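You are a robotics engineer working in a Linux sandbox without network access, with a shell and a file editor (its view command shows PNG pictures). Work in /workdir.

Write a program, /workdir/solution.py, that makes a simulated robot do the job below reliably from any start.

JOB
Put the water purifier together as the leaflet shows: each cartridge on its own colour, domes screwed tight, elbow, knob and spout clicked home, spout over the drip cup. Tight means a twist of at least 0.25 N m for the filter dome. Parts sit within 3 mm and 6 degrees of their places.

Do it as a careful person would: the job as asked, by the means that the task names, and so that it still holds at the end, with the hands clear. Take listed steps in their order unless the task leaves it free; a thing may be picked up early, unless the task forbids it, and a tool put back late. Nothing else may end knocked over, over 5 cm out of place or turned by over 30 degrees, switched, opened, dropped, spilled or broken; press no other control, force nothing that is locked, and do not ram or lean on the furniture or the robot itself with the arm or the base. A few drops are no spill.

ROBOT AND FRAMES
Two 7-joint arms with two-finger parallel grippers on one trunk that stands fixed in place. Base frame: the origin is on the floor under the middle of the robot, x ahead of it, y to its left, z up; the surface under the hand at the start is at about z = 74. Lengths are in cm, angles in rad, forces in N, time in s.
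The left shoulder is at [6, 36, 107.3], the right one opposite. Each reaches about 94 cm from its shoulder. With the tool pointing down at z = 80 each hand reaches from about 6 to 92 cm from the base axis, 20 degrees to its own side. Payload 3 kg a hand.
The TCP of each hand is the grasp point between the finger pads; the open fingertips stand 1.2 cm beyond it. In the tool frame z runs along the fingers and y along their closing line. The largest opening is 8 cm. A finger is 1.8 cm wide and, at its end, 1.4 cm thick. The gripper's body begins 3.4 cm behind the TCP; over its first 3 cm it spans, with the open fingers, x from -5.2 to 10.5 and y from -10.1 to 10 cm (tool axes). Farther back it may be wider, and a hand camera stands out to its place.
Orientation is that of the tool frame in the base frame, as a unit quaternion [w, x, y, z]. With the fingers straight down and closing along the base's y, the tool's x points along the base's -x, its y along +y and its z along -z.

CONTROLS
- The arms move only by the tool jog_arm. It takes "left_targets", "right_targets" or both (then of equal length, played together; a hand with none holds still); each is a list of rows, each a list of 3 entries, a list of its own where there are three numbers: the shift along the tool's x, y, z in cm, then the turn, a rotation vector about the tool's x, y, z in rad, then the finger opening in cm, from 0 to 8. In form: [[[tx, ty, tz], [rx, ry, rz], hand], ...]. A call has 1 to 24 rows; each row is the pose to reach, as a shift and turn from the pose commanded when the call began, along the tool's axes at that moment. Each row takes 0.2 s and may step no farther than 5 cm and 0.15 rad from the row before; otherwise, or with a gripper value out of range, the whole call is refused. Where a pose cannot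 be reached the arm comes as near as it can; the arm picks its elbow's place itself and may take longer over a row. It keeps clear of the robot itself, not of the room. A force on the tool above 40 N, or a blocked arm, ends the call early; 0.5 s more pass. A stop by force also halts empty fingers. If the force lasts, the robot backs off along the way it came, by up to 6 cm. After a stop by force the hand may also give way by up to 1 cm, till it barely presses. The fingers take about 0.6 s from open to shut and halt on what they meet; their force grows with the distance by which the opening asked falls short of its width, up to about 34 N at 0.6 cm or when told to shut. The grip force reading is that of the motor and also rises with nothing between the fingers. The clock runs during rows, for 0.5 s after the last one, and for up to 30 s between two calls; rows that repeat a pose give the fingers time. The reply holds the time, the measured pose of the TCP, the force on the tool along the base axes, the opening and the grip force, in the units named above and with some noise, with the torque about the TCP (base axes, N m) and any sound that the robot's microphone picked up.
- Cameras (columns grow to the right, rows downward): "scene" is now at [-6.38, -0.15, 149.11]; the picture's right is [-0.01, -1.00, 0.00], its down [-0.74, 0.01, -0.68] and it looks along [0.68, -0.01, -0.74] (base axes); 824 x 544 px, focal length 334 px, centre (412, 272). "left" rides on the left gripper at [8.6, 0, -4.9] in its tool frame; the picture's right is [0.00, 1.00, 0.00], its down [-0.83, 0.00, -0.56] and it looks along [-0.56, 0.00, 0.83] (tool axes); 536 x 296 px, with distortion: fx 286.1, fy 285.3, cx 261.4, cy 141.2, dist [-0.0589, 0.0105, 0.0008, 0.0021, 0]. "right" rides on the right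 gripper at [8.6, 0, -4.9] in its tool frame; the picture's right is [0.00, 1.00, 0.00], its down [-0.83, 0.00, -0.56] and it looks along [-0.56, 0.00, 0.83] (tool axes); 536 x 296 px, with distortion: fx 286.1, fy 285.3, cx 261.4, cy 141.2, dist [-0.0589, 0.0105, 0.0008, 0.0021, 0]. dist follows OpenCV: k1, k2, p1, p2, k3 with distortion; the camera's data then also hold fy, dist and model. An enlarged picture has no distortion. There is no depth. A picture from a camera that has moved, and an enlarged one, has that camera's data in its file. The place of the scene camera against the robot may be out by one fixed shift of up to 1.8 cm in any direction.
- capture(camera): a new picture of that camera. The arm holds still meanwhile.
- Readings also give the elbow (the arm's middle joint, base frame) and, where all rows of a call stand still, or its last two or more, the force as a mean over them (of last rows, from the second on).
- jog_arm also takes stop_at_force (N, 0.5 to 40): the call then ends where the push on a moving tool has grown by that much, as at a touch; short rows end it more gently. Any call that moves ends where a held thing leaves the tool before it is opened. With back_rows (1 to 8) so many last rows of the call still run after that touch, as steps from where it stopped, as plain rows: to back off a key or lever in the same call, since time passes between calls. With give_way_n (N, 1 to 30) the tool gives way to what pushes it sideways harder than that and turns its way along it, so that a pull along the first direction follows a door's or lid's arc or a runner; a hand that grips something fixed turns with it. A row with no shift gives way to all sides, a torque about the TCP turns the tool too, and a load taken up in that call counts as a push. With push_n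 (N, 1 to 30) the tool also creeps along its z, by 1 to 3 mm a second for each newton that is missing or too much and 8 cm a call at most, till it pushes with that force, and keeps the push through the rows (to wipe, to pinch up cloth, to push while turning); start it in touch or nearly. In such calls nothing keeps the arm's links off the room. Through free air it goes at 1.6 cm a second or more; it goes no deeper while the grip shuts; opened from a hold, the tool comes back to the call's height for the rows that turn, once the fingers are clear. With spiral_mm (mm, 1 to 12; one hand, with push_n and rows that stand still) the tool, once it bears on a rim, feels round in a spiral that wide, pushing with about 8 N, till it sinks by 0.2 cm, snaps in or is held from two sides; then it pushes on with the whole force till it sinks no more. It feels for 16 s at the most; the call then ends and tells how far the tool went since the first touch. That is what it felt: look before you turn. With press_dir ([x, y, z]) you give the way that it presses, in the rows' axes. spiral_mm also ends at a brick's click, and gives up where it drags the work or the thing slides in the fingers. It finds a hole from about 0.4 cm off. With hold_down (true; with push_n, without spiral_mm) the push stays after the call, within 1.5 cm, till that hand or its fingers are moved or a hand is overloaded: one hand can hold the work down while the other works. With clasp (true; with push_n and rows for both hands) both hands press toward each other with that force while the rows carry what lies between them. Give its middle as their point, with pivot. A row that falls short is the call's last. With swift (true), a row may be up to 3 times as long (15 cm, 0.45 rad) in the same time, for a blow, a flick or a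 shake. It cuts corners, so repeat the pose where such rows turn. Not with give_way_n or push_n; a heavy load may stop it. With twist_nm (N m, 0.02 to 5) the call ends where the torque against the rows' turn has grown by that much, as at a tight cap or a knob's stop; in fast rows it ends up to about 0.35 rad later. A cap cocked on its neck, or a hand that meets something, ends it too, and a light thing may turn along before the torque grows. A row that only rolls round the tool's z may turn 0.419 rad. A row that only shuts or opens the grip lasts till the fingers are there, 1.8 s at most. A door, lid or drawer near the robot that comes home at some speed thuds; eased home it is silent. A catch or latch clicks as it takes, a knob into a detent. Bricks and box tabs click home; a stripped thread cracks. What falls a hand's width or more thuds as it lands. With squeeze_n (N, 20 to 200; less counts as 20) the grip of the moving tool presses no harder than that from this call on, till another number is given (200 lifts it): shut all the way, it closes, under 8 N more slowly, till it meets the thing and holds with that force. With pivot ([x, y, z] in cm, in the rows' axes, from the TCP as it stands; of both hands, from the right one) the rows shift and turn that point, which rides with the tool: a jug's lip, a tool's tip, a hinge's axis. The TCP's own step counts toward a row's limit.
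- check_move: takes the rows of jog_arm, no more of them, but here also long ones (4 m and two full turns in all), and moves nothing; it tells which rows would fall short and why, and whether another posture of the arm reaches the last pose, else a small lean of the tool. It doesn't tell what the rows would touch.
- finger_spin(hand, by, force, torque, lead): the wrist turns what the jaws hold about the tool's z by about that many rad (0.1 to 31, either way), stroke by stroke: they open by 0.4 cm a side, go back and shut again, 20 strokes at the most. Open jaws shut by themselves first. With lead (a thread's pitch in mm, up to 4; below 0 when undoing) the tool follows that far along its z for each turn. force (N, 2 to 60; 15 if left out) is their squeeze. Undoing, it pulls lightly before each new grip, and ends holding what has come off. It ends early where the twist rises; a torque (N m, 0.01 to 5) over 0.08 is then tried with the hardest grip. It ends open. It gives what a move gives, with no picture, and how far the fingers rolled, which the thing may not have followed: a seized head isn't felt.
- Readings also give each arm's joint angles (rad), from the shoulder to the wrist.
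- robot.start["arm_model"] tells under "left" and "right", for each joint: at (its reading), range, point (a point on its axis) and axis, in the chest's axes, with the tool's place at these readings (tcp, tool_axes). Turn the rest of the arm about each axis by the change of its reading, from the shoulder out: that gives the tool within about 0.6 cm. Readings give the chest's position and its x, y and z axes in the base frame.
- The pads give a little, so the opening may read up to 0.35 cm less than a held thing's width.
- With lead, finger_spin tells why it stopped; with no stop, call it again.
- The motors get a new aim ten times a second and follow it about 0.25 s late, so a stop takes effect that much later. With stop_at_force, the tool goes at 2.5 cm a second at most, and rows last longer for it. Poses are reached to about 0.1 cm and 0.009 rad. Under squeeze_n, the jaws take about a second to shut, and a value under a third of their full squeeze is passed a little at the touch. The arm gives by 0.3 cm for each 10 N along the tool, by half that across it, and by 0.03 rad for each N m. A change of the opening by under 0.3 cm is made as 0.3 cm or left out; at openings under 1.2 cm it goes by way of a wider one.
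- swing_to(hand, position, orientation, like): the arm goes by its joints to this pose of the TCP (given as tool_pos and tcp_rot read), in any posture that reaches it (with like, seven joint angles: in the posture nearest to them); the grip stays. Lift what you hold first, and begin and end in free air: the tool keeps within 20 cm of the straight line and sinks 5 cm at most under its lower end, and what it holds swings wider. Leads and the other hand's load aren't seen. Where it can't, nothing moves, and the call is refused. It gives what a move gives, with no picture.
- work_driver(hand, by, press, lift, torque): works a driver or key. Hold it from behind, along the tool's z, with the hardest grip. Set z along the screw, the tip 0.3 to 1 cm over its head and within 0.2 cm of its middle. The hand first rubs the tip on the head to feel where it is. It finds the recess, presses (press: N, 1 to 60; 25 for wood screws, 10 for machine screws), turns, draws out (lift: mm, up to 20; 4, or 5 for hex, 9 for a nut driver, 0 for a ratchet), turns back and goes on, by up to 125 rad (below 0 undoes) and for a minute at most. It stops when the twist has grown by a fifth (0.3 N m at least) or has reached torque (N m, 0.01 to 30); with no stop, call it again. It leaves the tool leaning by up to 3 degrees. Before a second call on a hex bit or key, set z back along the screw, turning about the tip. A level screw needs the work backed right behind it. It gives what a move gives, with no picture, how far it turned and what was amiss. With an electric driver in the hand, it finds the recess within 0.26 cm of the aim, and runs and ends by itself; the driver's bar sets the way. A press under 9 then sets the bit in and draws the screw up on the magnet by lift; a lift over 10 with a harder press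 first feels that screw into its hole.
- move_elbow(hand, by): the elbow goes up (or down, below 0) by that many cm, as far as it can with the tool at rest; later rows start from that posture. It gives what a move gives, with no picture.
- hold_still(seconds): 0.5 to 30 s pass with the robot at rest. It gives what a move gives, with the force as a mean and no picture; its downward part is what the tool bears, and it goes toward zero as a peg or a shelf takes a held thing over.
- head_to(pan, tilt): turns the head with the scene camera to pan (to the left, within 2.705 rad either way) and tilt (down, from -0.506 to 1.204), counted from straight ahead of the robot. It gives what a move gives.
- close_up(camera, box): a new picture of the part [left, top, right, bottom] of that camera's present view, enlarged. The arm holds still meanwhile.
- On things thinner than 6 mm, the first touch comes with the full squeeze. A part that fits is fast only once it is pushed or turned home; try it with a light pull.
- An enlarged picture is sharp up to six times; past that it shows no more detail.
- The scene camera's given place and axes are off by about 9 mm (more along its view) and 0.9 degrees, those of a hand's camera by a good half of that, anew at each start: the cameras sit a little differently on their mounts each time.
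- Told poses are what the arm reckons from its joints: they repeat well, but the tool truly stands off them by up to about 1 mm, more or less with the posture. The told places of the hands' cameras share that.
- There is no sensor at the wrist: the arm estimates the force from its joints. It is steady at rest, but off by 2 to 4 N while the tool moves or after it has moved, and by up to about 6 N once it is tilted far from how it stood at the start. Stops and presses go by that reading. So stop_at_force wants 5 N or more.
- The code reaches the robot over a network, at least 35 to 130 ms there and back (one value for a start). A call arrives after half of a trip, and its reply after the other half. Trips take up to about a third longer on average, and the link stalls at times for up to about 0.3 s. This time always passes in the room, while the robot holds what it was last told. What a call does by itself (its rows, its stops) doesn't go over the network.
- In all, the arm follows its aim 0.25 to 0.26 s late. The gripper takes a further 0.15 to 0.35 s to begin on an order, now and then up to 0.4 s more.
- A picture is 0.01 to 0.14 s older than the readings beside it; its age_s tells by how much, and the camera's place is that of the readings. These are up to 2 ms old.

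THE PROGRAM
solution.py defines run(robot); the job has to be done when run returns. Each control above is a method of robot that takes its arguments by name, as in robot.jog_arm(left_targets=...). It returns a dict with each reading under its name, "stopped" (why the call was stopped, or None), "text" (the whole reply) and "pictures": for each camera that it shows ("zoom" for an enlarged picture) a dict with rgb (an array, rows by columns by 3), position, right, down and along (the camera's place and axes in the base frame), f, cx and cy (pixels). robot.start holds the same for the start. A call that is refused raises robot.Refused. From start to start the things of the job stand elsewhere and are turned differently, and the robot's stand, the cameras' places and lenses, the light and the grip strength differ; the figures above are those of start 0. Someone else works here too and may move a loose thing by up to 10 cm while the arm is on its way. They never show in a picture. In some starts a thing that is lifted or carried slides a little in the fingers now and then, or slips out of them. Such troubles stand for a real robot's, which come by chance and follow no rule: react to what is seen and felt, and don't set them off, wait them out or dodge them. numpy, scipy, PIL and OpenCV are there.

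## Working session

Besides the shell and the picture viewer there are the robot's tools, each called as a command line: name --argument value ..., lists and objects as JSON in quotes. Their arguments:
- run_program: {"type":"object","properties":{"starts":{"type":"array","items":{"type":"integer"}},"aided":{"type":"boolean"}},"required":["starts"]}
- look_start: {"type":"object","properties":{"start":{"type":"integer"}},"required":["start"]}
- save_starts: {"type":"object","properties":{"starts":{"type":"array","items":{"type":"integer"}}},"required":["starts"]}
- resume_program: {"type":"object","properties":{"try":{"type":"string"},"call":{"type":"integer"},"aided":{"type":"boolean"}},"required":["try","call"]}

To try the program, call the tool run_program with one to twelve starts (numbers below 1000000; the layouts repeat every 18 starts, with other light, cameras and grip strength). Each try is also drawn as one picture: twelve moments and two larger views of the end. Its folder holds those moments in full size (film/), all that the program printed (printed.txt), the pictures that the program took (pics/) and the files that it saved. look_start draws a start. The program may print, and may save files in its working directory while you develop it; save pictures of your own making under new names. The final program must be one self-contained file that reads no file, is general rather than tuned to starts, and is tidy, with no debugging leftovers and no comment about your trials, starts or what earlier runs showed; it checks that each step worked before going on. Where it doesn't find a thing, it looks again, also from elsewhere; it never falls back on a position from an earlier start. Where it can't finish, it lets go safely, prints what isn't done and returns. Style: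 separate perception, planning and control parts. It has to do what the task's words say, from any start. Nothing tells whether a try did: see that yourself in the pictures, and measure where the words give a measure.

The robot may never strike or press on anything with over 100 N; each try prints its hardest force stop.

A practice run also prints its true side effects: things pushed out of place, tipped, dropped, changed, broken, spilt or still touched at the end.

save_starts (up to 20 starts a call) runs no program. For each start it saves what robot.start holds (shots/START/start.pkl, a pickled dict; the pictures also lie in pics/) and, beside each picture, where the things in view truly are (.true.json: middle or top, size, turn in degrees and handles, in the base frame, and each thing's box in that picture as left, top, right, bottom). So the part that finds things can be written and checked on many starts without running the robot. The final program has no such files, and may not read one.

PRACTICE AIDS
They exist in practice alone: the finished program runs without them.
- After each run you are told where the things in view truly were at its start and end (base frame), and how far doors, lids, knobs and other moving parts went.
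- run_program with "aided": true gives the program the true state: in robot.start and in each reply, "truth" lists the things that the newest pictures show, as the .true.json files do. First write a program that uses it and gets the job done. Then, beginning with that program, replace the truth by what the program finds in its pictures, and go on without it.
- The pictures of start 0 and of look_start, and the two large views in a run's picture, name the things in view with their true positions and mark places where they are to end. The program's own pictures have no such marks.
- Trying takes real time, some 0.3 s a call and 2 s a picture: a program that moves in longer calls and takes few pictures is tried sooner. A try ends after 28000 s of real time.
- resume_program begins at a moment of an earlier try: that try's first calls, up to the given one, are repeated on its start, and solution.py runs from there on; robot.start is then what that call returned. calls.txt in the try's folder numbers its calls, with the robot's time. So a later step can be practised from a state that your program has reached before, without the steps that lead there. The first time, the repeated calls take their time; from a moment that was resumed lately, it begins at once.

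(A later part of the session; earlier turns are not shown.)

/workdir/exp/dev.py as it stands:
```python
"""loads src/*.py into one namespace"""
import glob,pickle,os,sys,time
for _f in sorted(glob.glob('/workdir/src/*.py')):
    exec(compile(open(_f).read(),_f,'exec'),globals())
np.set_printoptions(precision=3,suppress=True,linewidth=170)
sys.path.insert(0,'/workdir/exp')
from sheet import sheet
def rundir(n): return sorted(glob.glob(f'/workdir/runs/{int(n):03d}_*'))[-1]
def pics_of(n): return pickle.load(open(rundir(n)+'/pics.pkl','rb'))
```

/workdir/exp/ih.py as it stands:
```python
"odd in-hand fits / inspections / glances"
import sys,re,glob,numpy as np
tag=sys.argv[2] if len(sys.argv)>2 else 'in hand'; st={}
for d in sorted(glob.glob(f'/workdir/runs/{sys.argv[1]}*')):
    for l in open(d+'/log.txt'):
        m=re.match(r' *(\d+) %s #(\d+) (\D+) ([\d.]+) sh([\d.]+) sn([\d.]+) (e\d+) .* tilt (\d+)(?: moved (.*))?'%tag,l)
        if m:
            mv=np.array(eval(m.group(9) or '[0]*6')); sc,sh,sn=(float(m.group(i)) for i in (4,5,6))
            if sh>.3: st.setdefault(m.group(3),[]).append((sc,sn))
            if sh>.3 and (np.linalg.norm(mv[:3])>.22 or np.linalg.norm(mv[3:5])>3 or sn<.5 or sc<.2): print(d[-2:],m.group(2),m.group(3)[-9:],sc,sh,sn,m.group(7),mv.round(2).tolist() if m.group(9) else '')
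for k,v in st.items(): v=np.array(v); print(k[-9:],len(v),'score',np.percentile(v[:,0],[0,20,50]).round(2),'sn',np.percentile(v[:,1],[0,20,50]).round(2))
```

```bash
cd /workdir && cat src/h_plan.py
```

```text
# ======================================================================================
# Planning: grips, regrips, viewpoints and ways through the air
# ======================================================================================

FAR = 6.0                  # a gap beyond which nothing matters
HEADROOM = 3.5             # kept over the tallest part, and from the walls, between two jobs
STEEPEST = np.radians(68)  # how far a hand may lean
PARKED = np.array([0.0, -0.9, 0.0, 1.9, 0.0, 1.1, -0.8])
MAST = cylinder(8.0, 0, 165, pose((-10, 0, 0)))
FINGERS = 2 * len(FINGER_BALLS)

# A visit of a hand to a part: the part's pose, the tool's pose, and the posture there.
Visit = namedtuple("Visit", "hand grip part tool posture cost")
# A place for a part: its pose when it is let go, its pose after that, what it sits in, and how deep.
Berth = namedtuple("Berth", "release rest seat depth cost")
# What a hand holds, and that part's pose in the tool's frame.
Load = namedtuple("Load", "thing grip frame")
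# A move of a part from a visit to a berth. If the visit's grip is TIPS, the part is drawn over the table.
Move = namedtuple("Move", "cost thing visit berth")
TIPS = Grip(np.eye(4), 0.0, 0.0, 0.0, 0.0, False)
FARTHEST = 78.5            # from a shoulder, for a hand that brings a dome straight down
STROKE = 3.2               # how far the fingertips draw a part at a time


class Setback(Exception):
    """A step did not go as planned."""


def gaps(centres, radii, solids):
    """How far each ball is from the nearest of the solids."""
    nearest = np.full(centres.shape[:-1], FAR + np.max(radii))
    if nearest.size:
        flat = centres.reshape(-1, 3)
        low, high = flat.min(0), flat.max(0)
        for solid in solids:
            extent = np.abs(solid.frame[:3, :3]) @ solid.half + solid.radius + FAR / 2 + np.max(radii)
            if np.all(solid.frame[:3, 3] + extent > low) and np.all(solid.frame[:3, 3] - extent < high):
                nearest = np.minimum(nearest, distances(solid, centres))
    return np.minimum(nearest - radii, FAR)


def raised(frames, heights):
    return pose(np.multiply.outer(heights, EZ)) @ frames


def backed(tools, lengths):
    return tools @ pose(np.multiply.outer(-np.asarray(lengths), EZ))


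def effort(postures, others):
    return norm((postures - others) * JOINT_WEIGHTS)


def other_hand(hand):
    return HANDS[1 - HANDS.index(hand)]


def paced(frames, stride, twist=0.125):
    """Evenly spaced poses along a way, none farther from the one before than the stride and the twist."""
    errors = pose_errors(frames[1:], frames[:-1])
    marks = np.r_[0, np.cumsum(np.maximum(100 * norm(errors[:, :3]) / stride, norm(errors[:, 3:]) / twist) + 1e-6)]
    places = np.interp(np.linspace(0, marks[-1], int(marks[-1]) + 2)[1:], marks, np.arange(len(frames)))
    legs = np.minimum(places.astype(int), len(frames) - 2)
    return np.array([blend(frames[leg], frames[leg + 1], [place - leg])[0] for leg, place in zip(legs, places)])


class Planner:
    """Chooses where the hands go. It reads the world and the robot's state, and moves nothing."""

    def __init__(self, world, state):
        self.world, self.state, self.arms = world, state, state.arms
        self.failed = []           # poses of the tool at which a visit went wrong

    def among(self, things, clutter=()):
        """A planner for the table with only these things on it, and with more clutter."""
        other = copy.copy(self)
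        other.world = copy.copy(self.world)
        other.world.things, other.world.clutter = list(things), self.world.clutter + list(clutter)
        return other

    # ---- Clearance ----

    def swept_balls(self, hand):
        """The balls round the open gripper and what it holds, in the tool's frame."""
        load, balls = self.state.loads[hand], gripper_balls(8.0)
        if load is None:
            return np.vstack([balls, gripper_balls(0.0)[:FINGERS]])
        hull = apply(load.frame, load.thing.kind.shape.hull)
        return np.vstack([gripper_balls(load.grip.width), np.column_stack([hull, np.zeros(len(hull))])])

    def held_things(self):
        return [load.thing for load in self.state.loads.values() if load]

    def robot_solids(self, hand, other_posture):
        return [MAST] + self.arms[other_hand(hand)].body(other_posture, 8.0)

    def arm_gap(self, hand, postures, obstacles, other_posture=PARKED):
        """The arm's least gap to the obstacles and to the rest of the robot, less what it must keep."""
        arm = self.arms[hand]
        centres, radii = arm.ball_centres(postures), arm.balls[:, 3] + np.where(arm.links < 5, 2.5, 1.2)
        return np.min([gaps(centres[..., which, :], radii[which] + doubt, solids).min(-1) for which, doubt, solids in
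                       ((arm.links > 0, self.world.doubt, obstacles + [self.world.table_top()]),
                        (arm.links > 0, 0.0, self.robot_solids(hand, other_posture)), (arm.links > 2, 0.0, arm.column))], 0)

    def air_gap(self, hand, postures):
        """How much room the arm, its hand and its load have to spare above the parts."""
        world, balls, other = self.world, self.swept_balls(hand), self.state.posture(other_hand(hand))
        room = world.tall_obstacles() + [world.slab(*self.held_things())]
        centres, radii = apply(self.arms[hand].tool(postures), balls[:, :3]), balls[:, 3] + 2.0
        return np.min([gaps(centres, radii + world.doubt, room).min(-1), self.arm_gap(hand, postures, room, other),
                       gaps(centres, radii, self.robot_solids(hand, other) + self.arms[hand].column).min(-1)], 0)

    def aloft(self, tools, balls):
        """The tool's poses raised over the parts, and then drawn away from the walls."""
        lowest = (apply(tools, balls[..., :3])[..., 2] - balls[..., 3]).min(-1)
        above = raised(tools, np.maximum(self.world.ceiling(*self.held_things()) + HEADROOM - lowest, 0))
        wall_gap = gaps(apply(above, balls[..., :3]), balls[..., 3], self.world.tall_obstacles()).min(-1)
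        away = np.multiply.outer(np.maximum(HEADROOM - wall_gap, 0), self.world.table[:3, :3] @ (-1, 1, 0))
        return above, pose(away) @ above

    def way_down(self, hand, visit):
        """The poses from the air down to a visit."""
        start = visit.tool if self.state.loads[hand] else backed(visit.tool, visit.grip.back)
        above, entry = self.aloft(start, self.swept_balls(hand))
        return np.array([entry, above, start, visit.tool])

    def can_follow(self, hand, way, posture, *without):
        postures, arrives = self.arms[hand].follow(paced(way, 4.0), posture)
        return bool(arrives and self.arms[hand].freedom(postures).min() > 0.05
                    and self.arm_gap(hand, postures, self.world.obstacles(*without)).min() > -0.3)

    # ---- Visits ----

    def hand_costs(self, thing, parts, tools, grips):
        """What it costs that the open hand comes down to the tool's poses; endless where it would touch something."""
        kind, balls = thing.kind, gripper_balls(np.array([grip.opening for grip in grips]))
        starts = backed(tools, [grip.back for grip in grips])
        ways = np.concatenate([tools[None], raised(starts, np.array([[0.6], [2.0], [4.5], [8.0]]))])
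        centres, radii = apply(ways, balls[..., :3]), balls[0, :, 3]
        gap = gaps(centres, radii, self.world.solids(thing) + self.world.clutter).min(0)
        wall_gap = gaps(centres[::4], radii, self.world.walls).min((0, 2)) - 0.3
        finger_gap, hand_gap = gap[:, :FINGERS].min(1) + kind.slack, np.minimum(gap[:, FINGERS:].min(1), wall_gap)
        own_gap = gaps(apply(inverse(parts) @ ways, balls[..., :3]), radii, kind.shape.solids).min((0, 2))
        unchecked = kind is RING or thing in self.held_things()
        costs = 1.5 * ramp(finger_gap, 0.8, 0.1) + 1.5 * ramp(hand_gap, 2.5, 0.5)
        return np.where((finger_gap > 0.1) & (hand_gap > 0.5) & ((own_gap > 0.1) | unchecked), costs, np.inf)

    def arm_costs(self, hand, thing, parts, tools, grips):
        """For each swivel and pose of the tool a posture and its cost, which is endless if it cannot be had."""
        arm, hull = self.arms[hand], thing.kind.shape.hull
        postures, arrives = arm.postures_for(tools)
        costs, good = np.full(arrives.shape, np.inf), np.nonzero(arrives & (arm.freedom(postures) > 0.08))
        if len(good[0]):
            tools, parts = tools[good[1]], parts[good[1]]
            lift = np.maximum(self.world.ceiling(thing) + HEADROOM - apply(parts, hull)[..., 2].min(1), 0)
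            way, rises = arm.follow(raised(tools, np.outer([0, 0.33, 0.67, 1], lift)), postures[good])
            starts = backed(tools, np.array([grip.back for grip in grips])[good[1]])
            rises &= arm.solve(starts, postures[good], 5)[1]
            gap, freedom = self.arm_gap(hand, way[::3], self.world.obstacles(thing)).min(0), arm.freedom(way).min(0)
            jumpy = effort(way[1:], way[:-1]).max(0)
            cost = 0.35 * effort(way[0], EASY_POSTURE) + ramp(gap, 3, 0) + 1.5 * ramp(freedom, 0.4, 0.08) + 0.6 * jumpy
            costs[good] = np.where(rises & (gap > 0) & (freedom > 0.08) & (jumpy < 1.0), cost, np.inf)
        return postures, costs

    def visits(self, thing, frames, grips, hands=HANDS, every=1):
        """For each pose of the part, the visits that can be made to it with the grips."""
        parts = frames[:, None] @ thing.kind.symmetries[::every]
        tools = parts[:, :, None] @ np.array([grip.frame for grip in grips])
        balls = gripper_balls(np.array([grip.opening for grip in grips]))
        floor_gap = (np.einsum("fsgk,gbk->fsgb", tools[..., 2, :3], balls[..., :3]) - balls[..., 3]
                     + tools[..., 2, 3:] - TABLE_Z)
        node, spun, which = np.nonzero((-tools[..., 2, 2] > np.cos(STEEPEST)) & (floor_gap[..., FINGERS:].min(-1) > 0.5)
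                                       & (floor_gap.min(-1) + thing.kind.slack > 0.05))
        found = [[] for _ in frames]
        for start in range(0, len(node), 400):
            some = np.s_[start:start + 400]
            rows = [node[some], parts[node[some], spun[some]], tools[node[some], spun[some], which[some]], which[some]]
            costs = self.hand_costs(thing, rows[1], rows[2], [grips[index] for index in rows[3]])
            nodes, poses, places, indices, costs = (row[np.isfinite(costs)] for row in (*rows, costs))
            costs = costs + 1.2 * (1 + places[:, 2, 2]) + 1.5 * np.abs(places[:, 2, 1])
            for failure in self.failed:
                costs += 2.0 * (norm(pose_errors(places, failure) * (30, 30, 30, 1, 1, 1)) < 0.7)
            for hand in hands if len(nodes) else ():
                postures, more = self.arm_costs(hand, thing, poses, places, [grips[index] for index in indices])
                for row in np.nonzero(np.isfinite(more.min(0)))[0]:
                    swivel, chosen = more[:, row].argmin(), grips[indices[row]]
                    found[nodes[row]].append(Visit(hand, chosen, poses[row], places[row], postures[swivel, row],
                                                   costs[row] + more[swivel, row] + chosen.cost))
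        return found

    def picks(self, thing):
        """The visits by which a part can be taken; round ones are tried square to the wall or to the table."""
        frame = thing.pose
        if thing.kind.shape.fold > 1:
            level = self.world.walls[0].frame[:3, 0] if abs(frame[2, 2]) > 0.97 else np.cross(frame[:3, 2], EZ)
            frame = frame @ spin(np.arctan2(level @ frame[:3, 1], level @ frame[:3, 0]))
        return self.visits(thing, frame[None], thing.kind.grips)[0]

    def lifts(self, thing):
        return [Move(pick.cost, thing, pick, None) for pick in self.picks(thing)]

    def footprint(self, move):
        """Low discs on the table that cover where the part lies and where the arm comes down to it."""
        balls = self.arms[move.visit.hand].body(move.visit.posture, 8.0) + [ball(move.thing.centre, move.thing.kind.shape.size + 3)]
        return [cylinder(each.radius + 2, 0, 1.5, pose((*each.frame[:2, 3], TABLE_Z))) for each in balls
                if each.frame[2, 3] - each.radius < TABLE_Z + DOME_HEIGHT + 4 and each.radius > 1.5 and not each.half[2]]

    # ---- Drawing things over the table ----

    def hauls(self, base):
        """The moves that draw the base nearer, if a neck lies too far out for a hand that points straight down."""
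        spans = [min(((arm.shoulder - (base.pose @ neck)[:3, 3]) * (1, 1, 0) for arm in self.arms.values()), key=norm)
                 for neck in NECKS]
        span = max(spans, key=norm)
        frame = pose(unit(span) * min(norm(span) - FARTHEST + 1.0, 3.5)) @ base.pose
        others = np.vstack([thing.hull for thing in self.world.things if thing is not base])
        if norm(span) < FARTHEST or gaps(others, 0.0, carried(frame, BASE.shape.solids)).min() < 0.3:
            return []
        starts, ends = self.visits(base, np.array([base.pose, frame]), BASE.grips)
        cost, visit = self.best_pair(starts, ends)
        return [Move(cost, base, visit, Berth(frame, frame, None, 0.0, 0.0))] if np.isfinite(cost) else []

    def ways_out(self, thing):
        """The level directions in which the part gets to where it can be picked, each with a cost."""
        shape, obstacles = thing.kind.shape, self.world.obstacles(thing)
        across = unit(np.cross(thing.pose[:3, 2], EZ)) if thing.rolls else self.world.table[:3, 0]
        ways = apply(spin(np.arange(0, 12, 6 if thing.rolls else 1) * np.pi / 6), across)
        lengths = np.array([1.5, 3, 4.5, 6, 8, 10])
        frames = pose(ways[:, None] * lengths[:, None]) @ thing.pose
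        room = gaps(apply(frames, shape.hull), 0.0, obstacles).min(-1)
        least = min(0.3, gaps(thing.hull, 0.0, obstacles).min() - 0.1)
        way, length = np.nonzero(np.logical_and.accumulate(room > least, 1))
        costs = np.full(len(ways), np.inf)
        for index, far, picks in zip(way, lengths[length], self.visits(thing, frames[way, length], thing.kind.grips, every=2)):
            costs[index] = min([costs[index]] + [pick.cost + 0.7 * far for pick in picks])
        return [(costs[index], ways[index]) for index in np.argsort(costs)[:3] if np.isfinite(costs[index])]

    def strokes(self, thing):
        """The moves by which shut fingertips, pressing on the part's top, draw it toward where it can be picked."""
        middle = min((solid.frame[:3, 3] for solid in thing.solids),
                     key=lambda point: norm(point - apply(thing.pose, thing.kind.shape.balance)))
        leans = spin(np.radians([0, 15, -15, 25, -25, 35, -35, 50, 65]), EY)
        turns = (pose(axes=self.world.table[:3, :3]) @ spin(np.arange(24) * np.pi / 12)[:, None] @ leans @ DOWN).reshape(-1, 4, 4)
        tips = np.multiply.outer(-0.9 * np.sign(np.round(turns[:, 2, 0], 3)), EX) + 1.2 * EZ
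        balls, moves = gripper_balls(0.0), []
        if middle[2] > TABLE_Z + 4.0:
            return moves
        leads = (-0.6,) if thing.rolls else (0.0, 0.6) if thing.kind.shape.fold > 1 else (0.0,)
        for (cost, way), lead in itertools.product(self.ways_out(thing), leads):
            plumb = middle + lead * way + np.arange(8, 0, -0.02)[:, None] * EZ
            top = plumb[np.argmax(gaps(plumb, 0.0, thing.solids) < 0)]
            tools, shift = pose(top + 0.5 * EZ - (turns[:, :3, :3] @ tips[..., None])[..., 0]) @ turns, pose(STROKE * way)
            parts, grips = np.tile(thing.pose, (len(tools), 1, 1)), [TIPS] * len(tools)
            costs = cost + 1.2 * (1 + tools[:, 2, 2]) + self.hand_costs(thing, parts, tools, grips)
            costs += self.hand_costs(thing, shift @ parts, shift @ tools, grips)
            costs[(apply(tools, balls[:, :3])[..., 2] - balls[:, 3]).min(1) < TABLE_Z + 1.0] = np.inf
            some = np.nonzero(np.isfinite(costs))[0]
            for hand in HANDS if len(some) else ():
                postures, more = self.arm_costs(hand, thing, parts[some], tools[some], grips[:len(some)])
                more += costs[some] + np.where(self.arms[hand].solve(shift @ tools[some], postures, 5)[1], 0, np.inf)
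                best = np.unravel_index(more.argmin(), more.shape)
                visit = Visit(hand, TIPS, thing.pose, tools[some[best[1]]], postures[best], more[best])
                moves.append(Move(visit.cost, thing, visit, Berth(shift @ thing.pose, shift @ thing.pose, None, 0.0, 0.0)))
        return [move for move in moves if np.isfinite(move.cost)]

    # ---- Where to put a part down on its way ----

    def free_spots(self, thing, hands, later=None, count=4):
        """Roomy places on the table within easy reach of one of the hands, well apart from each other."""
        world, size = self.world, thing.kind.shape.size
        spots = world.table_points(2.0, 5 + size)
        obstacles = world.obstacles(thing) + (later.world.obstacles(thing) if later else [])
        room, tall = (np.min([distances(solid, spots + height * EZ) for solid in obstacles], 0) for height in (1, 7))
        reach = np.min([norm(spots[:, :2] - self.arms[hand].shoulder[:2]) for hand in hands], 0)
        worth = (np.minimum(room, size + 4) + 0.5 * np.minimum(tall, 14) - 0.2 * np.maximum(np.abs(reach - 55) - 10, 0)
                 - 0.04 * norm(spots - thing.centre) - 0.06 * norm(spots - world.the(BASE).centre))
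        worth[(room < min(size, 3.0) + 1.5) | (reach > FARTHEST)] = -np.inf
        chosen = []
        while len(chosen) < count and np.isfinite(worth.max()):
            chosen.append(spots[worth.argmax()])
            worth[norm(spots - chosen[-1]) < 14] = -np.inf
        return chosen

    def berths(self, thing, hands, every_rest, later=None):
        """Places where the part can wait for a new grip: upright ones, or in every way that it can rest."""
        kind, world, berths = thing.kind, self.world, []
        rests = [(rest, rest) for rest in kind.rests if every_rest != (rest[2, 2] > 0.999)] + kind.flops * every_rest
        for rank, spot in enumerate(self.free_spots(thing, hands, later)):
            for release, rest in rests:
                for frame in pose(spot) @ kind.headings(rest, np.pi / 4):
                    hull = apply(frame @ rest, kind.shape.hull)
                    if gaps(hull, 0.0, world.obstacles(thing)).min() > 1.5:
                        berths.append(Berth(frame @ release, frame @ rest, None, 0.0, 0.15 * rank + 0.5 * every_rest))
        for holder, hole in world.holes() if kind.plug and not every_rest else ():
            if gaps(hole[:3, 3] + EZ, 0.0, world.solids(thing, holder)) > 2.6:
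                for frame in hole @ spin(np.arange(18) * np.pi / 9):
                    if gaps(apply(frame, kind.shape.hull), 0.0, world.obstacles(thing, holder)).min() > 0.6:
                        berths.append(Berth(frame, frame, holder, 1.2, 0.5))
        return berths

    def makeshifts(self, hand):
        """Places on the table for the load as it hangs in the hand, whether or not it can rest so."""
        load = self.state.loads[hand]
        frame = load.thing.kind.grounded(pose(axes=(self.state.tool(hand) @ load.frame)[:3, :3]))
        lift = max(-np.min(apply(frame @ inverse(load.frame), self.swept_balls(hand)[:, :3])[:, 2] - self.swept_balls(hand)[:, 3]) + 0.6, 0)
        return [Berth(raised(place, lift), place, None, 0.0, 0.0) for spot in self.free_spots(load.thing, [hand])
                for place in pose(spot) @ spin(np.arange(8) * np.pi / 4) @ frame]

    # ---- Transfers ----

    def cheapest(self, visits, grips):
        """The least cost of the visits, for each hand and grip."""
        table, index = np.full((len(HANDS), len(grips)), np.inf), {id(grip): at for at, grip in enumerate(grips)}
        for visit in visits:
            cell = HANDS.index(visit.hand), index[id(visit.grip)]
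            table[cell] = min(table[cell], visit.cost)
        return table

    def best_pair(self, picks, places):
        """The pick that goes best with one of the places."""
        def total(pick):
            fitting = [place for place in places if place.hand == pick.hand and place.grip is pick.grip]
            onward = min((place.cost + 0.3 * effort(place.posture, pick.posture) for place in fitting), default=np.inf)
            there = effort(pick.posture, self.state.posture(pick.hand))
            return pick.cost + onward + 0.25 * there + 0.5 * (pick.hand != self.state.busy_hand)
        return min(((total(pick), pick) for pick in picks), key=lambda pair: pair[0], default=(np.inf, None))

    def transfer(self, thing, goal, later=None):
        """The next move on the cheapest way to the goal, with the cost of the whole way; None if there is none.

        Given a planner for a later time, the part is only put where it can be taken from then.
        """
        grips, extra, picks = thing.kind.grips, 3.0, self.picks(thing)
        ends = self.visits(thing, goal.release[None], [grip for grip in grips if grip.final])[0]
        (cost, pick), berth = self.best_pair(picks, [] if later else ends), goal
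        berths, places, takes = [], [], []
        for every_rest in (False, True):
            if cost < 9 + 6 * every_rest or not picks or not ends:
                break
            more = self.berths(thing, {pick.hand for pick in picks}, every_rest, later)
            if not more:
                continue
            arriving = self.visits(thing, np.array([each.release for each in more]), grips, every=2)
            berths, places = berths + more, places + arriving
            takes += [found if np.allclose(each.rest, each.release) and not later
                      else (later or self).visits(thing, each.rest[None], grips, every=2)[0]
                      for each, found in zip(more, arriving)]
            put, take = (np.array([self.cheapest(found, grips) for found in each]) for each in (places, takes))
            put += np.array([each.cost + extra for each in berths])[:, None, None]
            onward = self.cheapest(ends, grips)
            for _ in range(3):
                to_go = (take + onward).min((1, 2))
                onward = np.minimum(onward, (put + to_go[:, None, None]).min(0))
            totals = (self.cheapest(picks, grips) + put).min((1, 2)) + to_go
            for index in np.argsort(totals)[:6]:
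                first, visit = self.best_pair(picks, places[index])
                total = first + berths[index].cost + extra + to_go[index]
                if total < cost:
                    cost, pick, berth = total, visit, berths[index]
        return Move(cost, thing, pick, berth) if np.isfinite(cost) else None

    def placing(self, hand, berths):
        """The best visit by which the hand can leave its load at one of the berths, and that berth."""
        thing, grip, frame = self.state.loads[hand]
        planned = inverse(grip.frame)
        slid = pose_errors(unspun(frame, planned) if thing.kind.shape.fold > 1 else frame, planned)
        nearly = norm(slid * (100, 100, 100, 5, 5, 5)) < 0.8
        for held in [grip._replace(frame=inverse(frame))] + [grip] * int(nearly):
            found = self.visits(thing, np.array([berth.release for berth in berths]), [held], [hand])
            choices = [(visit.cost + berth.cost + 0.3 * effort(visit.posture, self.state.posture(hand)), visit, berth)
                       for berth, visits in zip(berths, found) for visit in visits]
            if choices:
                return min(choices, key=lambda choice: choice[0])[1:]
        return None, None

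    # ---- Viewpoints ----

    def viewpoint(self, hand, points, distance, earlier=(), then=None, seen_thing=None, apart=0.6):
        """A posture from which the hand's camera sees the points, from another side than the earlier views."""
        arm, world, target, now = self.arms[hand], self.world, points.mean(0), self.state.posture(hand)
        turns = (spin(np.arange(12) * np.pi / 6)[:, None] @ spin(np.radians([0, -20, 20, 40]), EY) @ DOWN).reshape(-1, 4, 4)
        turns = np.concatenate([turns, pose(axes=arm.tool(np.array([now, now if then is None else then]))[:, :3, :3])])
        offsets = [(0, 0, 1), (-0.45, 0, 1), (0.45, 0, 1), (0, -0.25, 1)][:4 if norm(points - target).max() < 8 else 1]
        rays = ((turns @ CAMERA_MOUNT)[:, None, :3, :3] @ unit(offsets)[..., None]).reshape(-1, 3)
        turns, balls = np.repeat(turns, len(offsets), 0), self.swept_balls(hand)
        tools = pose(target - apply(turns, CAMERA_MOUNT[:3, 3])) @ turns
        lowest = (apply(tools, balls[:, :3])[..., 2] - balls[:, 3]).min(1)
        far = np.maximum(distance, (world.ceiling() + HEADROOM + world.doubt - lowest) / np.maximum(-rays[:, 2], 0.3))
        tools, eyes = pose(-far[:, None] * rays) @ tools, target - far[:, None] * rays
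        lines = points + np.linspace(0.04, 0.7, 16)[:, None, None, None] * (eyes[:, None] - points)
        hidden = (gaps(lines, 0.0, world.obstacles(seen_thing)).min(0) < -0.1).mean(1)
        costs = 4 * hidden + 0.06 * (far - distance) + 2 * np.abs(-rays[:, 2] - 0.86) + 5 * (-rays[:, 2] < 0.55)
        for view in earlier:
            costs += 6 * ramp(angle_between(rays, target - view.eye), apart, 0)
        postures, arrives = (np.concatenate([first[None], rest]) for first, rest in
                             zip(arm.solve(tools, np.tile(now, (len(tools), 1))), arm.postures_for(tools)))
        costs = costs + 0.5 * effort(postures, now) + 0.2 * effort(postures, EASY_POSTURE)
        costs += 0.08 * max(norm(target[:2] - arm.shoulder[:2]) - 65, 0)
        if then is not None:
            costs += 0.4 * effort(postures, then)
        costs[~arrives | (arm.freedom(postures) < 0.15)] = np.inf
        order = np.argsort(costs.ravel())[:np.isfinite(costs).sum()]
        candidates = postures.reshape(-1, 7)[order]
        clear = self.air_gap(hand, candidates) > 0.5 if len(order) else np.zeros(0, bool)
        return (costs.ravel()[order][clear][0], candidates[clear][0]) if clear.any() else (np.inf, None)

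    # ---- Ways through the air ----

    def route(self, hand, goal):
        """Close-set postures that lead to the goal above the parts and clear of the walls."""
        arm, start = self.arms[hand], self.state.posture(hand)
        ends, middle = np.array([start, goal]), np.array([52, arm.shoulder[1] * 0.4, 0])
        need, best = min(0.0, self.air_gap(hand, ends).min() - 0.2), (-np.inf, None)
        tools, detours = arm.tool(ends), [[]]
        for up, inward in ((5, 0.1), (10, 0.3), (18, 0.6), (28, 1.0)):
            shifts = (middle - tools[:, :3, 3]) * (inward, inward, 0) + up * EZ
            eased = arm.follow(pose(np.multiply.outer([0.33, 0.67, 1], shifts)) @ tools, ends)[0][-1]
            detours += [[eased.mean(0)], list(eased)]
        detours += [[eased[0], via, eased[1]] for via in (EASY_POSTURE - (0, 0.4, 0, 0, 0, 0, 0), PARKED)] + [[PARKED]]
        for detour in detours:
            corners = [start, *detour, goal]
            postures = np.vstack([start] + [np.linspace(a, b, int(np.abs(b - a).max() / 0.06) + 2)[1:]
                                            for a, b in zip(corners, corners[1:])])
            gap = self.air_gap(hand, postures).min()
            if gap >= need:
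                return postures
            best = max(best, (gap, postures), key=lambda pair: pair[0])
        if best[0] < need - 1.0:
            raise Setback("no clear way through the air")
        return best[1]

    def glide(self, hand, route):
        """Poses that lead the tool along the route, straight if possible; None if the arm would not follow well."""
        arm = self.arms[hand]
        curved, need = arm.tool(route), min(0.0, self.air_gap(hand, route).min() - 0.2)
        straight = pose(np.linspace(curved[0, :3, 3], curved[-1, :3, 3], len(route)), curved[:, :3, :3])
        for way in (straight, curved):
            tools = paced(way, 4.0)
            postures, arrives = arm.follow(tools, route[0])
            steps = np.abs(np.diff(np.vstack([route[0], postures]), axis=0)).max()
            if (arrives and steps < 0.3 and arm.freedom(postures).min() > min(0.05, arm.freedom(route[0]))
                    and np.abs(postures[-1] - route[-1]).max() < 0.9 and self.air_gap(hand, postures).min() >= need):
                return tools
        return None
```

```bash
cd /workdir && cat src/d_view.py; cat exp/data.py | head -60
```

```text
# ======================================================================================
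# Perception: pictures
# ======================================================================================

DEPTH_STEP = 4          # pixels to a cell of a view's depth map
DECK_TONE = (0.72, -0.58, 0.13)
EDGE_WAYS = 8           # directions that edges are sorted into


def tones_of(rgb):
    """Brightness, warmth and greenness of colours; light and exposure only shift them."""
    red, green, blue = np.moveaxis(np.log(np.asarray(rgb, np.float32) + 6), -1, 0)
    return np.stack([(red + green + blue) / 3, red - blue, green - 0.7 * red - 0.3 * blue], -1)


class Camera:
    """What has been learnt about one camera: how it sits on its mount and how it tints the table."""

    def __init__(self, shift=0.5, tilt=0.01):
        self.mount_error, self.mount_spread = np.eye(4), np.repeat([shift, tilt], 3)
        self.table_tone = None


class View:
    """One picture, with its camera's pose and the robot's body as it stood then."""

    def __init__(self, picture, camera, body=()):
        self.camera = camera
        self.rgb = np.asarray(picture["rgb"])
        self.height, self.width = self.rgb.shape[:2]
        self.f, self.middle = picture["f"], np.array([picture["cx"], picture["cy"]]) - 0.5
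        axes = np.column_stack([picture["right"], picture["down"], picture["along"]])
        self.told = pose(picture["position"], turn(turn_vector(axes)))
        smooth = cv2.GaussianBlur(self.rgb.astype(np.float32), (0, 0), 0.9)
        self.contrast = np.log(smooth + 0.25 * smooth.mean() + 4)
        self.tones = tones_of(smooth)
        self.depth = np.full((self.height // DEPTH_STEP + 1, self.width // DEPTH_STEP + 1), np.inf, np.float32)
        self.edge_maps, self.layers = {}, {}
        self.table_tone = self.gauged_tone()
        self.body_depth = self.depth.copy()
        self.body_depth, self.layers = self.cover(body).depth.copy(), {}

    def gauged_tone(self):
        """The tone that the table has at this picture's exposure."""
        tones, known = self.tones[::6, ::6].reshape(-1, 3), self.camera.table_tone
        if known is None:
            return None
        for offset, least in (((0, 0, 0), 0.03), (DECK_TONE, 0.05)):
            alike = np.all(np.abs(tones - known - offset)[:, 1:] < (0.16, 0.03), 1)
            if alike.mean() > least:
                return np.float32([np.median(tones[alike, 0]) - offset[0], *known[1:]])
        return np.float32([tones[:, 0].mean() - 0.2, *known[1:]])

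    def learn_table_tone(self, points):
        """Takes the commonest tone at the points for the table's."""
        tones, seen = self.tones_at(points)
        tones = tones[seen][spread_over(600, seen.sum())]
        alike = np.all(np.abs(tones[:, None] - tones) < (0.4, 0.12, 0.025), -1)
        self.table_tone = self.camera.table_tone = np.median(tones[alike[alike.sum(1).argmax()]], 0)

    @property
    def frame(self):
        return self.told @ self.camera.mount_error

    @property
    def eye(self):
        return self.frame[:3, 3]

    def scale_at(self, point):
        """Pixels to the centimetre."""
        return self.f / max(apply(inverse(self.frame), point)[2], 1.0)

    def project(self, points):
        """Pixels and depths of points."""
        local = apply(inverse(self.frame), points)
        depth = np.maximum(local[..., 2], 1e-3)
        return local[..., :2] / depth[..., None] * self.f + self.middle, depth

    def cells(self, pixels, depth, slack=0.7):
        """Rows and columns of pixels, and whether a point at that depth shows there."""
        column, row = (np.clip(pixels[..., i] + 0.5, 0, top - 1).astype(np.int32)
                       for i, top in enumerate((self.width, self.height)))
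        inside = (column > 1) & (column < self.width - 2) & (row > 1) & (row < self.height - 2) & (depth > 1)
        return row, column, inside & (depth < self.depth[row // DEPTH_STEP, column // DEPTH_STEP] + slack)

    def shows(self, points):
        return self.cells(*self.project(points))[2]

    def tones_at(self, points):
        """The tones where the points lie in the picture, and which of the points show."""
        row, column, seen = self.cells(*self.project(points))
        return self.tones[row, column], seen

    def edges(self):
        """For each pixel how clear an edge runs through it (0 to 255), and twice the angle across it."""
        stretch, shear = np.zeros((2, self.height, self.width), np.float32)
        for channel in cv2.split(self.contrast):
            across, down = (cv2.Sobel(channel, cv2.CV_32F, *order, scale=1 / 8) for order in ((1, 0), (0, 1)))
            stretch += across * across - down * down
            shear += 2 * across * down
        strength = np.sqrt(np.hypot(stretch, shear))
        crest = strength >= 0.8 * cv2.dilate(strength, np.ones((3, 3), np.uint8))
        return (ramp(strength, 0.02, 0.07) * crest * 255).astype(np.uint8), np.arctan2(shear, stretch)

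    def edge_map(self, reach):
        """For each direction and pixel, how clear an edge runs that way within so many pixels."""
        reach = int(np.clip(2 ** np.round(np.log2(max(reach, 1))), 1, 16))
        if reach not in self.edge_maps:
            clear, angle = self.edges
            disc = cv2.getStructuringElement(cv2.MORPH_ELLIPSE, (2 * (reach // 2) + 1,) * 2)
            maps = []
            for way in np.float32(np.arange(EDGE_WAYS) * 2 * np.pi / EDGE_WAYS):
                along = (clear * ramp(-np.cos(angle - way), 0.45, 0.85)).astype(np.uint8)
                near = cv2.dilate(along, disc)
                maps.append(cv2.addWeighted(cv2.blur(near, (reach // 2 * 2 + 1,) * 2), 0.7,
                                            cv2.blur(cv2.dilate(near, disc, iterations=2), (3, 3)), 0.3, 0))
            self.edge_maps[reach] = np.stack(maps)
        return self.edge_maps[reach]

    def layer(self, solid):
        """The window of the depth map that a solid covers, and its depths there."""
        local = inverse(solid.frame) @ self.frame
        key = np.round(np.r_[local[:3].ravel(), solid.half], 3).tobytes()
        if key not in self.layers:
            axes = 2 if solid.half[2] else 3
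            half = solid.half + solid.radius * (np.arange(3) < axes)
            pixels, depth = self.project(apply(solid.frame, half * np.array(list(itertools.product((-1, 1), repeat=3)))))
            limit = self.depth.shape[::-1]
            low, high = (np.clip(ends, 0, limit).astype(int)
                         for ends in (pixels.min(0) / DEPTH_STEP - 1, pixels.max(0) / DEPTH_STEP + 2))
            high = high if depth.max() > 0.01 else low
            u, v = np.meshgrid(*((np.arange(low[i], high[i]) * DEPTH_STEP + 1.5 - self.middle[i]) / self.f for i in (0, 1)))
            eye, rays = local[:3, 3], np.stack([u, v, np.ones_like(u)], -1) @ local[:3, :3].T + 1e-9
            first, second = (-half - eye) / rays, (half - eye) / rays
            enter, leave = np.minimum(first, second).max(-1), np.maximum(first, second).min(-1)
            if solid.radius:
                a, b = np.sum(rays[..., :axes] ** 2, -1), rays[..., :axes] @ eye[:axes]
                root = np.sqrt(np.maximum(b * b - a * (eye[:axes] @ eye[:axes] - solid.radius ** 2), 0))
                enter, leave = np.maximum(enter, (-b - root) / a), np.minimum(leave, (-b + root) / a)
            self.layers[key] = (np.s_[low[1]:high[1], low[0]:high[0]],
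                                np.where((enter < leave) & (enter > 0), enter, np.inf).astype(np.float32))
        return self.layers[key]

    def cover(self, solids=(), claimed=()):
        """From now on the robot and the solids hide what lies behind them, and claimed solids all that overlaps them."""
        self.depth[:] = self.body_depth
        for solid in solids:
            window, depths = self.layer(solid)
            np.minimum(self.depth[window], depths, out=self.depth[window])
        for solid in claimed:
            window, depths = self.layer(solid)
            self.depth[window][np.isfinite(depths)] = 0
        return self


def stitched(whole, tiles):
    """Enlarged pictures of one view joined into one, each brought to the exposure of the whole."""
    zoom = tiles[0]["f"] / whole["f"]
    corners = np.array([[-tile["cx"], -tile["cy"]] for tile in tiles])
    origin = corners.min(0)
    width, height = (corners.max(0) - origin).astype(int) + tiles[0]["rgb"].shape[1::-1]

    def warped(picture, scale, border):
        shift = -origin - scale * np.array([picture["cx"], picture["cy"]]) + (scale - 1) / 2
        matrix = np.column_stack([np.eye(2) * scale, shift])
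        return cv2.warpAffine(np.asarray(picture["rgb"]), matrix, (width, height), borderMode=border)

    joined = warped(whole, zoom, cv2.BORDER_REPLICATE)
    reference = joined.copy()
    for tile, corner in zip(tiles, corners):
        left, top = np.ceil(corner - origin).astype(int) + 2
        window = np.s_[top:top + tile["rgb"].shape[0] - 5, left:left + tile["rgb"].shape[1] - 5]
        part = warped(tile, tile["f"] / tiles[0]["f"], cv2.BORDER_REPLICATE)[window]
        gain = np.median((reference[window][::5, ::5].sum(-1) + 1.0) / (part[::5, ::5].sum(-1) + 1.0))
        joined[window] = cv2.convertScaleAbs(part, alpha=gain)
    return dict(tiles[0], rgb=joined, cx=-origin[0], cy=-origin[1])
from dev import *
def dataset(n):
    "layout n (0..17): scene picture, tiles, hand pictures, truth list"
    d=glob.glob(f'/workdir/runs/01[34]_start{n+18}')[0]; P=pickle.load(open(d+'/pics.pkl','rb')); T={}
    import json
    al=[t for p in P for t in (p['truth'] or [])]
    for c in ['scene','left','right']: al+=json.load(open(f'/workdir/shots/{n}/pics/000_{c}.true.json'))['things']
    for t in al:
        if not any(k[0]==t['name'] and norm(np.subtract(k[1],t['centre']))<1.5 for k in T): T[(t['name'],tuple(t['centre']))]=t
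    return P[0],[p for p in P if p['tag']=='tile'],{p['cam']:p for p in P if p['tag']=='hand'},list(T.values())
def shrink(p,k):
    m=cv2.resize(p['rgb'],None,fx=k,fy=k,interpolation=cv2.INTER_AREA); return dict(p,rgb=m,f=p['f']*k,cx=p['cx']*k,cy=p['cy']*k)
def draw(view,items,k=1,box=None,col=(0,255,0)):
    m=np.clip(view.rgb.astype(float)*200/np.percentile(view.rgb,98),0,255).astype(np.uint8); o=np.zeros(2)
    if box is not None:
        x0,y0,x1,y1=[int(max(0,b)) for b in box]; m=m[y0:y1,x0:x1]; o=np.array([x0,y0])
    m=cv2.resize(m,None,fx=k,fy=k,interpolation=cv2.INTER_CUBIC)
    for sh,T in items:
        e=sh.outline(apply(inverse(T),view.eye)); uv,d=view.project(apply(T,e[:,:3]))
        for u in uv[(d>1)&(np.abs(uv)<9000).all(1)]: cv2.circle(m,tuple(np.round(((u-o+.5)*k-.5)*4).astype(int)),3,col,-1,cv2.LINE_AA,2)
    return m
_S=pickle.load(open('/workdir/shots/0/start.pkl','rb'))
ARMS={h:Arm(_S['arm_model'][h],pose((0,0,107.3)),EY*(-1 if h=='left' else 1)) for h in HANDS}
def body_of(p,cam):
    out=[]
    for h in HANDS:
        if h==cam: out+=finger_solids(p['tool'][h],p['width'][h])
        elif 'q' in p: out+=ARMS[h].body(p['q'][h],p['width'][h])
    return out
```

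```bash
cd /workdir && cp -r src exp/old/src_ctx8 && export OMP_NUM_THREADS=1 OPENBLAS_NUM_THREADS=1 && python3 exp/ih.py 028 | head -60; ls runs
```

```text
59 48 ling ring 0.65 0.8 0.88 e9899998 [-0.27, 0.13, 0.28, -2.34, 0.21, 1.86]
59 70 ling ring 0.63 0.8 0.9 e9899988 [-0.26, 0.09, 0.18, -1.96, 0.13, 0.56]
59 222 lter dome 0.49 0.69 0.65 e7697689 [-0.26, 0.12, 0.22, 0.49, -0.44, 1.36]
60 112 cartridge 0.18 0.71 0.92 e7909919 [0.03, 0.02, -0.1, 0.21, -0.11, -0.21]
64 54 ling ring 0.41 0.75 0.97 e8898964 [0.04, -0.02, 0.22, -0.18, 0.41, 0.0]
64 125 stopper 0.49 0.53 0.89 e9708999 [0.23, -0.05, -0.16, 0.13, -9.28, -2.35]
64 144 lter dome 0.43 0.47 0.45 e6798988 [-0.07, -0.05, -0.15, 0.16, 1.56, -0.28]
64 204 lter dome 0.13 0.36 0.68 e3304145 [0.02, 0.01, 0.05, -0.0, 0.14, -0.57]
64 206 lter dome 0.13 0.35 0.72 e2204339 [-0.04, -0.05, 0.08, -0.0, 0.05, -0.37]
64 313 spout 0.49 0.69 0.89 e8769979 [0.1, 0.06, 0.48, -3.9, 3.86, 0.91]
64 322 spout 0.47 0.6 0.79 e9088997 [0.1, -0.02, 0.27, 0.76, 5.54, 0.81]
68 81 ling ring 0.66 0.79 0.98 e9899898 [0.07, -0.01, 0.22, -0.4, 0.26, 0.0]
68 106 cartridge 0.5 0.74 0.75 e9547896 [0.09, -0.03, 0.35, -0.54, -4.45, 0.99]
68 128 stopper 0.52 0.78 0.75 e7667789 [-0.84, -0.04, 1.0, 0.61, 12.28, -0.18]
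68 253 knob 0.6 1.0 0.47 e7576799 [-0.45, -0.08, 0.75, 1.89, 13.45, 0.45]
ling ring 24 score [0.39 0.55 0.58] sn [0.75 0.85 0.9 ]
cartridge 12 score [0.18 0.31 0.42] sn [0.7  0.86 0.89]
cartridge 8 score [0.39 0.41 0.48] sn [0.75 0.86 0.89]
cartridge 8 score [0.45 0.5  0.57] sn [0.78 0.87 0.9 ]
stopper 29 score [0.26 0.44 0.49] sn [0.62 0.74 0.86]
lter dome 66 score [0.13 0.25 0.34] sn [0.45 0.62 0.7 ]
knob 10 score [0.31 0.45 0.5 ] sn [0.47 0.62 0.76]
ose elbow 21 score [0.31 0.4  0.51] sn [0.78 0.88 0.89]
drip cup 10 score [0.26 0.42 0.49] sn [0.67 0.7  0.78]
drip grid 8 score [0.51 0.52 0.54] sn [0.79 0.8  0.82]
spout 25 score [0.42 0.46 0.5 ] sn [0.79 0.88 0.92]
002_start1
003_start0
004_start2
005_start2
006_start12
007_start12
008_start2
009_start2
010_start2
011_start2
012_start2
013_start18
013_start19
013_start20
013_start21
013_start22
013_start23
013_start24
013_start25
013_start26
014_start27
014_start28
014_start29
014_start30
014_start31
014_start32
014_start33
014_start34
014_start35
015_start37
015_start40
016_start36
016_start37
016_start38
016_start39
017_start36
017_start37
017_start38
017_start39
018_start40
018_start41
018_start42
018_start43
018_start44
018_start45
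018_start46
018_start47
018_start48
018_start49
018_start50
018_start51
019_start52
019_start53
020_start42
020_start45
020_start46
021_start36
021_start48
022_start36
022_start51
023_start42
023_start50
024_start42
024_start43
025_start42
025_start50
026_start42
026_start50
027_start42
027_start50
028_start59
028_start60
028_start64
028_start68
```

```bash
cd /workdir && sed -n 60,215p src/b_shape.py
```

```text
    for _ in range(min(count, len(rows))):
        chosen.append(closeness.argmin())
        closeness = np.maximum(closeness, rays @ rays[chosen[-1]])
    x, y, _ = ((rays[chosen] - rays[chosen].mean(0)) @ frame_along(rays.mean(0))[:3, :3]).T
    return rows[chosen][np.argsort(np.arctan2(y, x))][spread_over(count, len(chosen))]


class Shape:
    """A rigid body built of turned profiles and boxes, in its own frame."""

    def __init__(self, fold=1, blur=0.0):
        self.blur = blur                     # how far from its outline its edges may show, as on bright metal
        self.fold = fold                     # how often its looks repeat round its z
        self.cones = np.zeros((0, 11))       # origin, axis, r0, z0, r1, z1, opaque
        self.boxes = []
        self.edges = np.zeros((0, 7))        # point, tangent, whether it is sharp enough to measure by
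        self.skin = np.zeros((0, 4))         # point, colour
        self.solids = []
        self.templates = {}

    def add_edges(self, points, tangents, sharp=True):
        self.edges = np.vstack([self.edges, np.column_stack([points, tangents, np.full(len(points), sharp)])])

    def add_skin(self, points, colour):
        if colour:
            self.skin = np.vstack([self.skin, np.column_stack([points, np.full(len(points), COLOURS.index(colour))])])

    def circle(self, radius, z, frame=np.eye(4)):
        angles = np.linspace(0, 2 * np.pi, int(np.clip(radius * 20, 8, 48)), endpoint=False) + z
        outward = np.column_stack([np.cos(angles), np.sin(angles), 0 * angles])
        self.add_edges(apply(frame, radius * outward + z * EZ), np.cross(EZ, outward) @ frame[:3, :3].T)
        return self

    def lathe(self, profile, colour=None, frame=np.eye(4), soft=(), opaque=True):
        """Adds a profile of (radius, z) points; the corners listed in soft show no edge."""
        for index, (radius, z) in enumerate(profile):
            if radius > 0 and index not in soft:
                self.circle(radius, z, frame)
        for (r0, z0), (r1, z1) in zip(profile, profile[1:]):
            self.cones = np.vstack([self.cones, [*frame[:3, 3], *frame[:3, 2], r0, z0, r1, z1, opaque]])
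            length = np.hypot(r1 - r0, z1 - z0)
            count = int(np.clip(3 * length * (r0 + r1), 6, 40))
            share, angles = np.linspace(0.2, 0.8, count), 2.4 * np.arange(count)
            radii = r0 + share * (r1 - r0)
            points = np.column_stack([radii * np.cos(angles), radii * np.sin(angles), z0 + share * (z1 - z0)])
            self.add_skin(apply(frame, points), colour if length > 0.3 else None)
        return self

    def box(self, low, high, colour=None, sharp=True):
        """Adds a box that shows the edges of its top."""
        low, high = np.asarray(low, float), np.asarray(high, float)
        self.boxes.append((low, high))
        corners = np.array([(low[0], low[1], high[2]), (high[0], low[1], high[2]), high, (low[0], high[1], high[2])])
        for start, end in zip(corners, np.roll(corners, 1, 0)):
            count = max(int(norm(end - start) / 0.7), 1)
            shares = (np.arange(count)[:, None] + 0.5) / count
            self.add_edges(start + shares * (end - start), np.tile(unit(end - start), (count, 1)), sharp)
        xs, ys = (np.linspace(low[i], high[i], int((high[i] - low[i]) / 2) + 3)[1:-1] for i in (0, 1))
        self.add_skin(np.array([(x, y, high[2]) for x in xs for y in ys]), colour)
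        self.solids.append(cuboid(low, high))
        return self

    def finish(self, *solids):
        """Completes the shape; the solids wrap it, for keeping clear of it."""
        self.solids += solids
        self.hull = np.vstack([hull_points(solid) for solid in self.solids])
        self.centre = (self.hull.min(0) + self.hull.max(0)) / 2
        self.size = norm(self.hull - self.centre).max()
        volumes = [np.prod(solid.half + (solid.radius, solid.radius, 0)) for solid in self.solids]
        self.balance = np.average([solid.frame[:3, 3] for solid in self.solids], 0, volumes)
        return self

    def outline(self, eye):
        """The edges that show from the eye, with the limbs of the round parts."""
        edges = [self.edges]
        for cone in self.cones:
            origin, axis, (r0, z0, r1, z1) = cone[:3], cone[3:6], cone[6:10]
            if abs(z1 - z0) < 0.35:
                continue
            height = (eye - origin) @ axis
            radial = eye - origin - height * axis
            cosine = (r0 + (r1 - r0) * (height - z0) / (z1 - z0)) / max(norm(radial), 1e-6)
            if abs(cosine) > 0.95:
                continue
            count = int(np.clip(abs(z1 - z0) * norm(radial) / norm(eye - origin) / 0.2, 1, 20))
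            shares = (np.arange(count)[:, None] + 0.5) / count
            for side in (-1, 1):
                out = cosine * unit(radial) + side * np.sqrt(1 - cosine ** 2) * np.cross(axis, unit(radial))
                start, end = origin + r0 * out + z0 * axis, origin + r1 * out + z1 * axis
                edges.append(np.column_stack([start + shares * (end - start),
                                              np.tile([*unit(end - start), 1], (count, 1))]))
        edges = np.vstack(edges)
        return edges[~self.hides(edges[:, :3], eye)]

    def hides(self, points, eye, glass_too=False):
        """Which of the points the shape hides from the eye."""
        length, slack = norm(eye - points), 0.1
        rays = (eye - points) / length[:, None]
        hidden = np.zeros(len(points), bool)
        cones = self.cones[(self.cones[:, 10] > 0) | glass_too]
        with np.errstate(divide="ignore", invalid="ignore"):
            if len(cones):
                axis, (r0, z0, r1, z1) = cones[:, 3:6], cones[:, 6:10].T
                offset = points[:, None] - cones[:, :3]
                z, dz = np.einsum("psk,sk->ps", offset, axis), rays @ axis.T
                a, b = 1 - dz ** 2, np.einsum("psk,pk->ps", offset, rays) - z * dz
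                c = np.einsum("psk,psk->ps", offset, offset) - z ** 2
                flat = np.abs(z1 - z0) < 1e-6
                t = (z0 - z) / dz
                reach = np.sqrt(np.maximum(a * t ** 2 + 2 * b * t + c, 0))
                hit = flat & (t > slack) & (t < length[:, None]) & ((reach - r0) * (reach - r1) < 0)
                slope = (r1 - r0) / np.where(flat, 1, z1 - z0)
                radius = r0 + slope * (z - z0)
                a, b, c = a - (slope * dz) ** 2, b - radius * slope * dz, c - radius ** 2
                root = np.sqrt(b * b - a * c)
                for t in ((-b - root) / a, (-b + root) / a):
                    level = z + t * dz
                    hit |= ~flat & (t > slack) & (t < length[:, None]) & ((level - z0) * (level - z1) < 0)
                hidden |= hit.any(1)
            for low, high in self.boxes:
                first, second = (low - points) / rays, (high - points) / rays
                enter, leave = np.minimum(first, second).max(1), np.maximum(first, second).min(1)
                hidden |= (enter < leave) & (leave > slack) & (enter < length)
        return hidden

    def template(self, aspect):
        """Points on the edges, on the skin and just outside the shape, as seen from an aspect."""
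        if aspect not in self.templates:
            rise, bearing, far = aspect // 1000 - 10, aspect // 10 % 100 - 20, aspect % 10
            rise = np.clip(rise * 0.2, -1.56, 1.56)
            bearing = bearing * 0.2 / max(np.cos(rise), 0.1)
            way = np.array([np.cos(rise) * np.cos(bearing), np.cos(rise) * np.sin(bearing), np.sin(rise)])
            eye = self.centre + way * max(np.exp(0.6 * far), 1.5 * self.size)
            edges = self.outline(eye)
            skin = self.skin[~self.hides(self.skin[:, :3], eye)]
            across = unit(np.cross(edges[:, 3:6], eye - edges[:, :3])) * (0.3 + 0.03 * self.size)
            halo = np.vstack([edges[:, :3] + across, edges[:, :3] - across])
            halo = halo[~self.hides(2 * halo - eye, eye, glass_too=True)]
            edges, skin, halo = (evenly_seen(rows, eye, count)
                                 for rows, count in ((edges, EDGE_COUNT), (skin, SKIN_COUNT), (halo, HALO_COUNT)))
            nearest = norm(halo[:, None] - skin[:, :3]).argmin(1)
            self.templates[aspect] = Template(np.vstack([edges[:, :3], skin[:, :3], halo]).T.astype(np.float32),
                                              edges[:, 3:6].T.astype(np.float32),
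                                              np.r_[skin[:, 3], skin[nearest, 3]].astype(int))
        return self.templates[aspect]

    def as_seen(self, poses, eye):
        """For each pose a template, and the pose that carries the template's points."""
        eyes = apply(inverse(poses), eye) - self.centre
        bearing, rise = np.arctan2(eyes[:, 1], eyes[:, 0]), np.round(np.arcsin(unit(eyes)[:, 2]) / 0.2)
        repeats = np.round(bearing * self.fold / (2 * np.pi)) * 2 * np.pi / self.fold
        poses, bearing = poses @ spin(repeats), np.round((bearing - repeats) * np.maximum(np.cos(rise * 0.2), 0.1) / 0.2)
        far = np.clip(np.round(np.log(norm(eyes)) / 0.6), 4, 8)
        aspects, which = np.unique(((rise + 10) * 1000 + (bearing + 20) * 10 + far).astype(int), return_inverse=True)
        stacks = zip(*(self.template(int(aspect)) for aspect in aspects))
        return Template(*(np.stack(stack)[which] for stack in stacks)), poses
```

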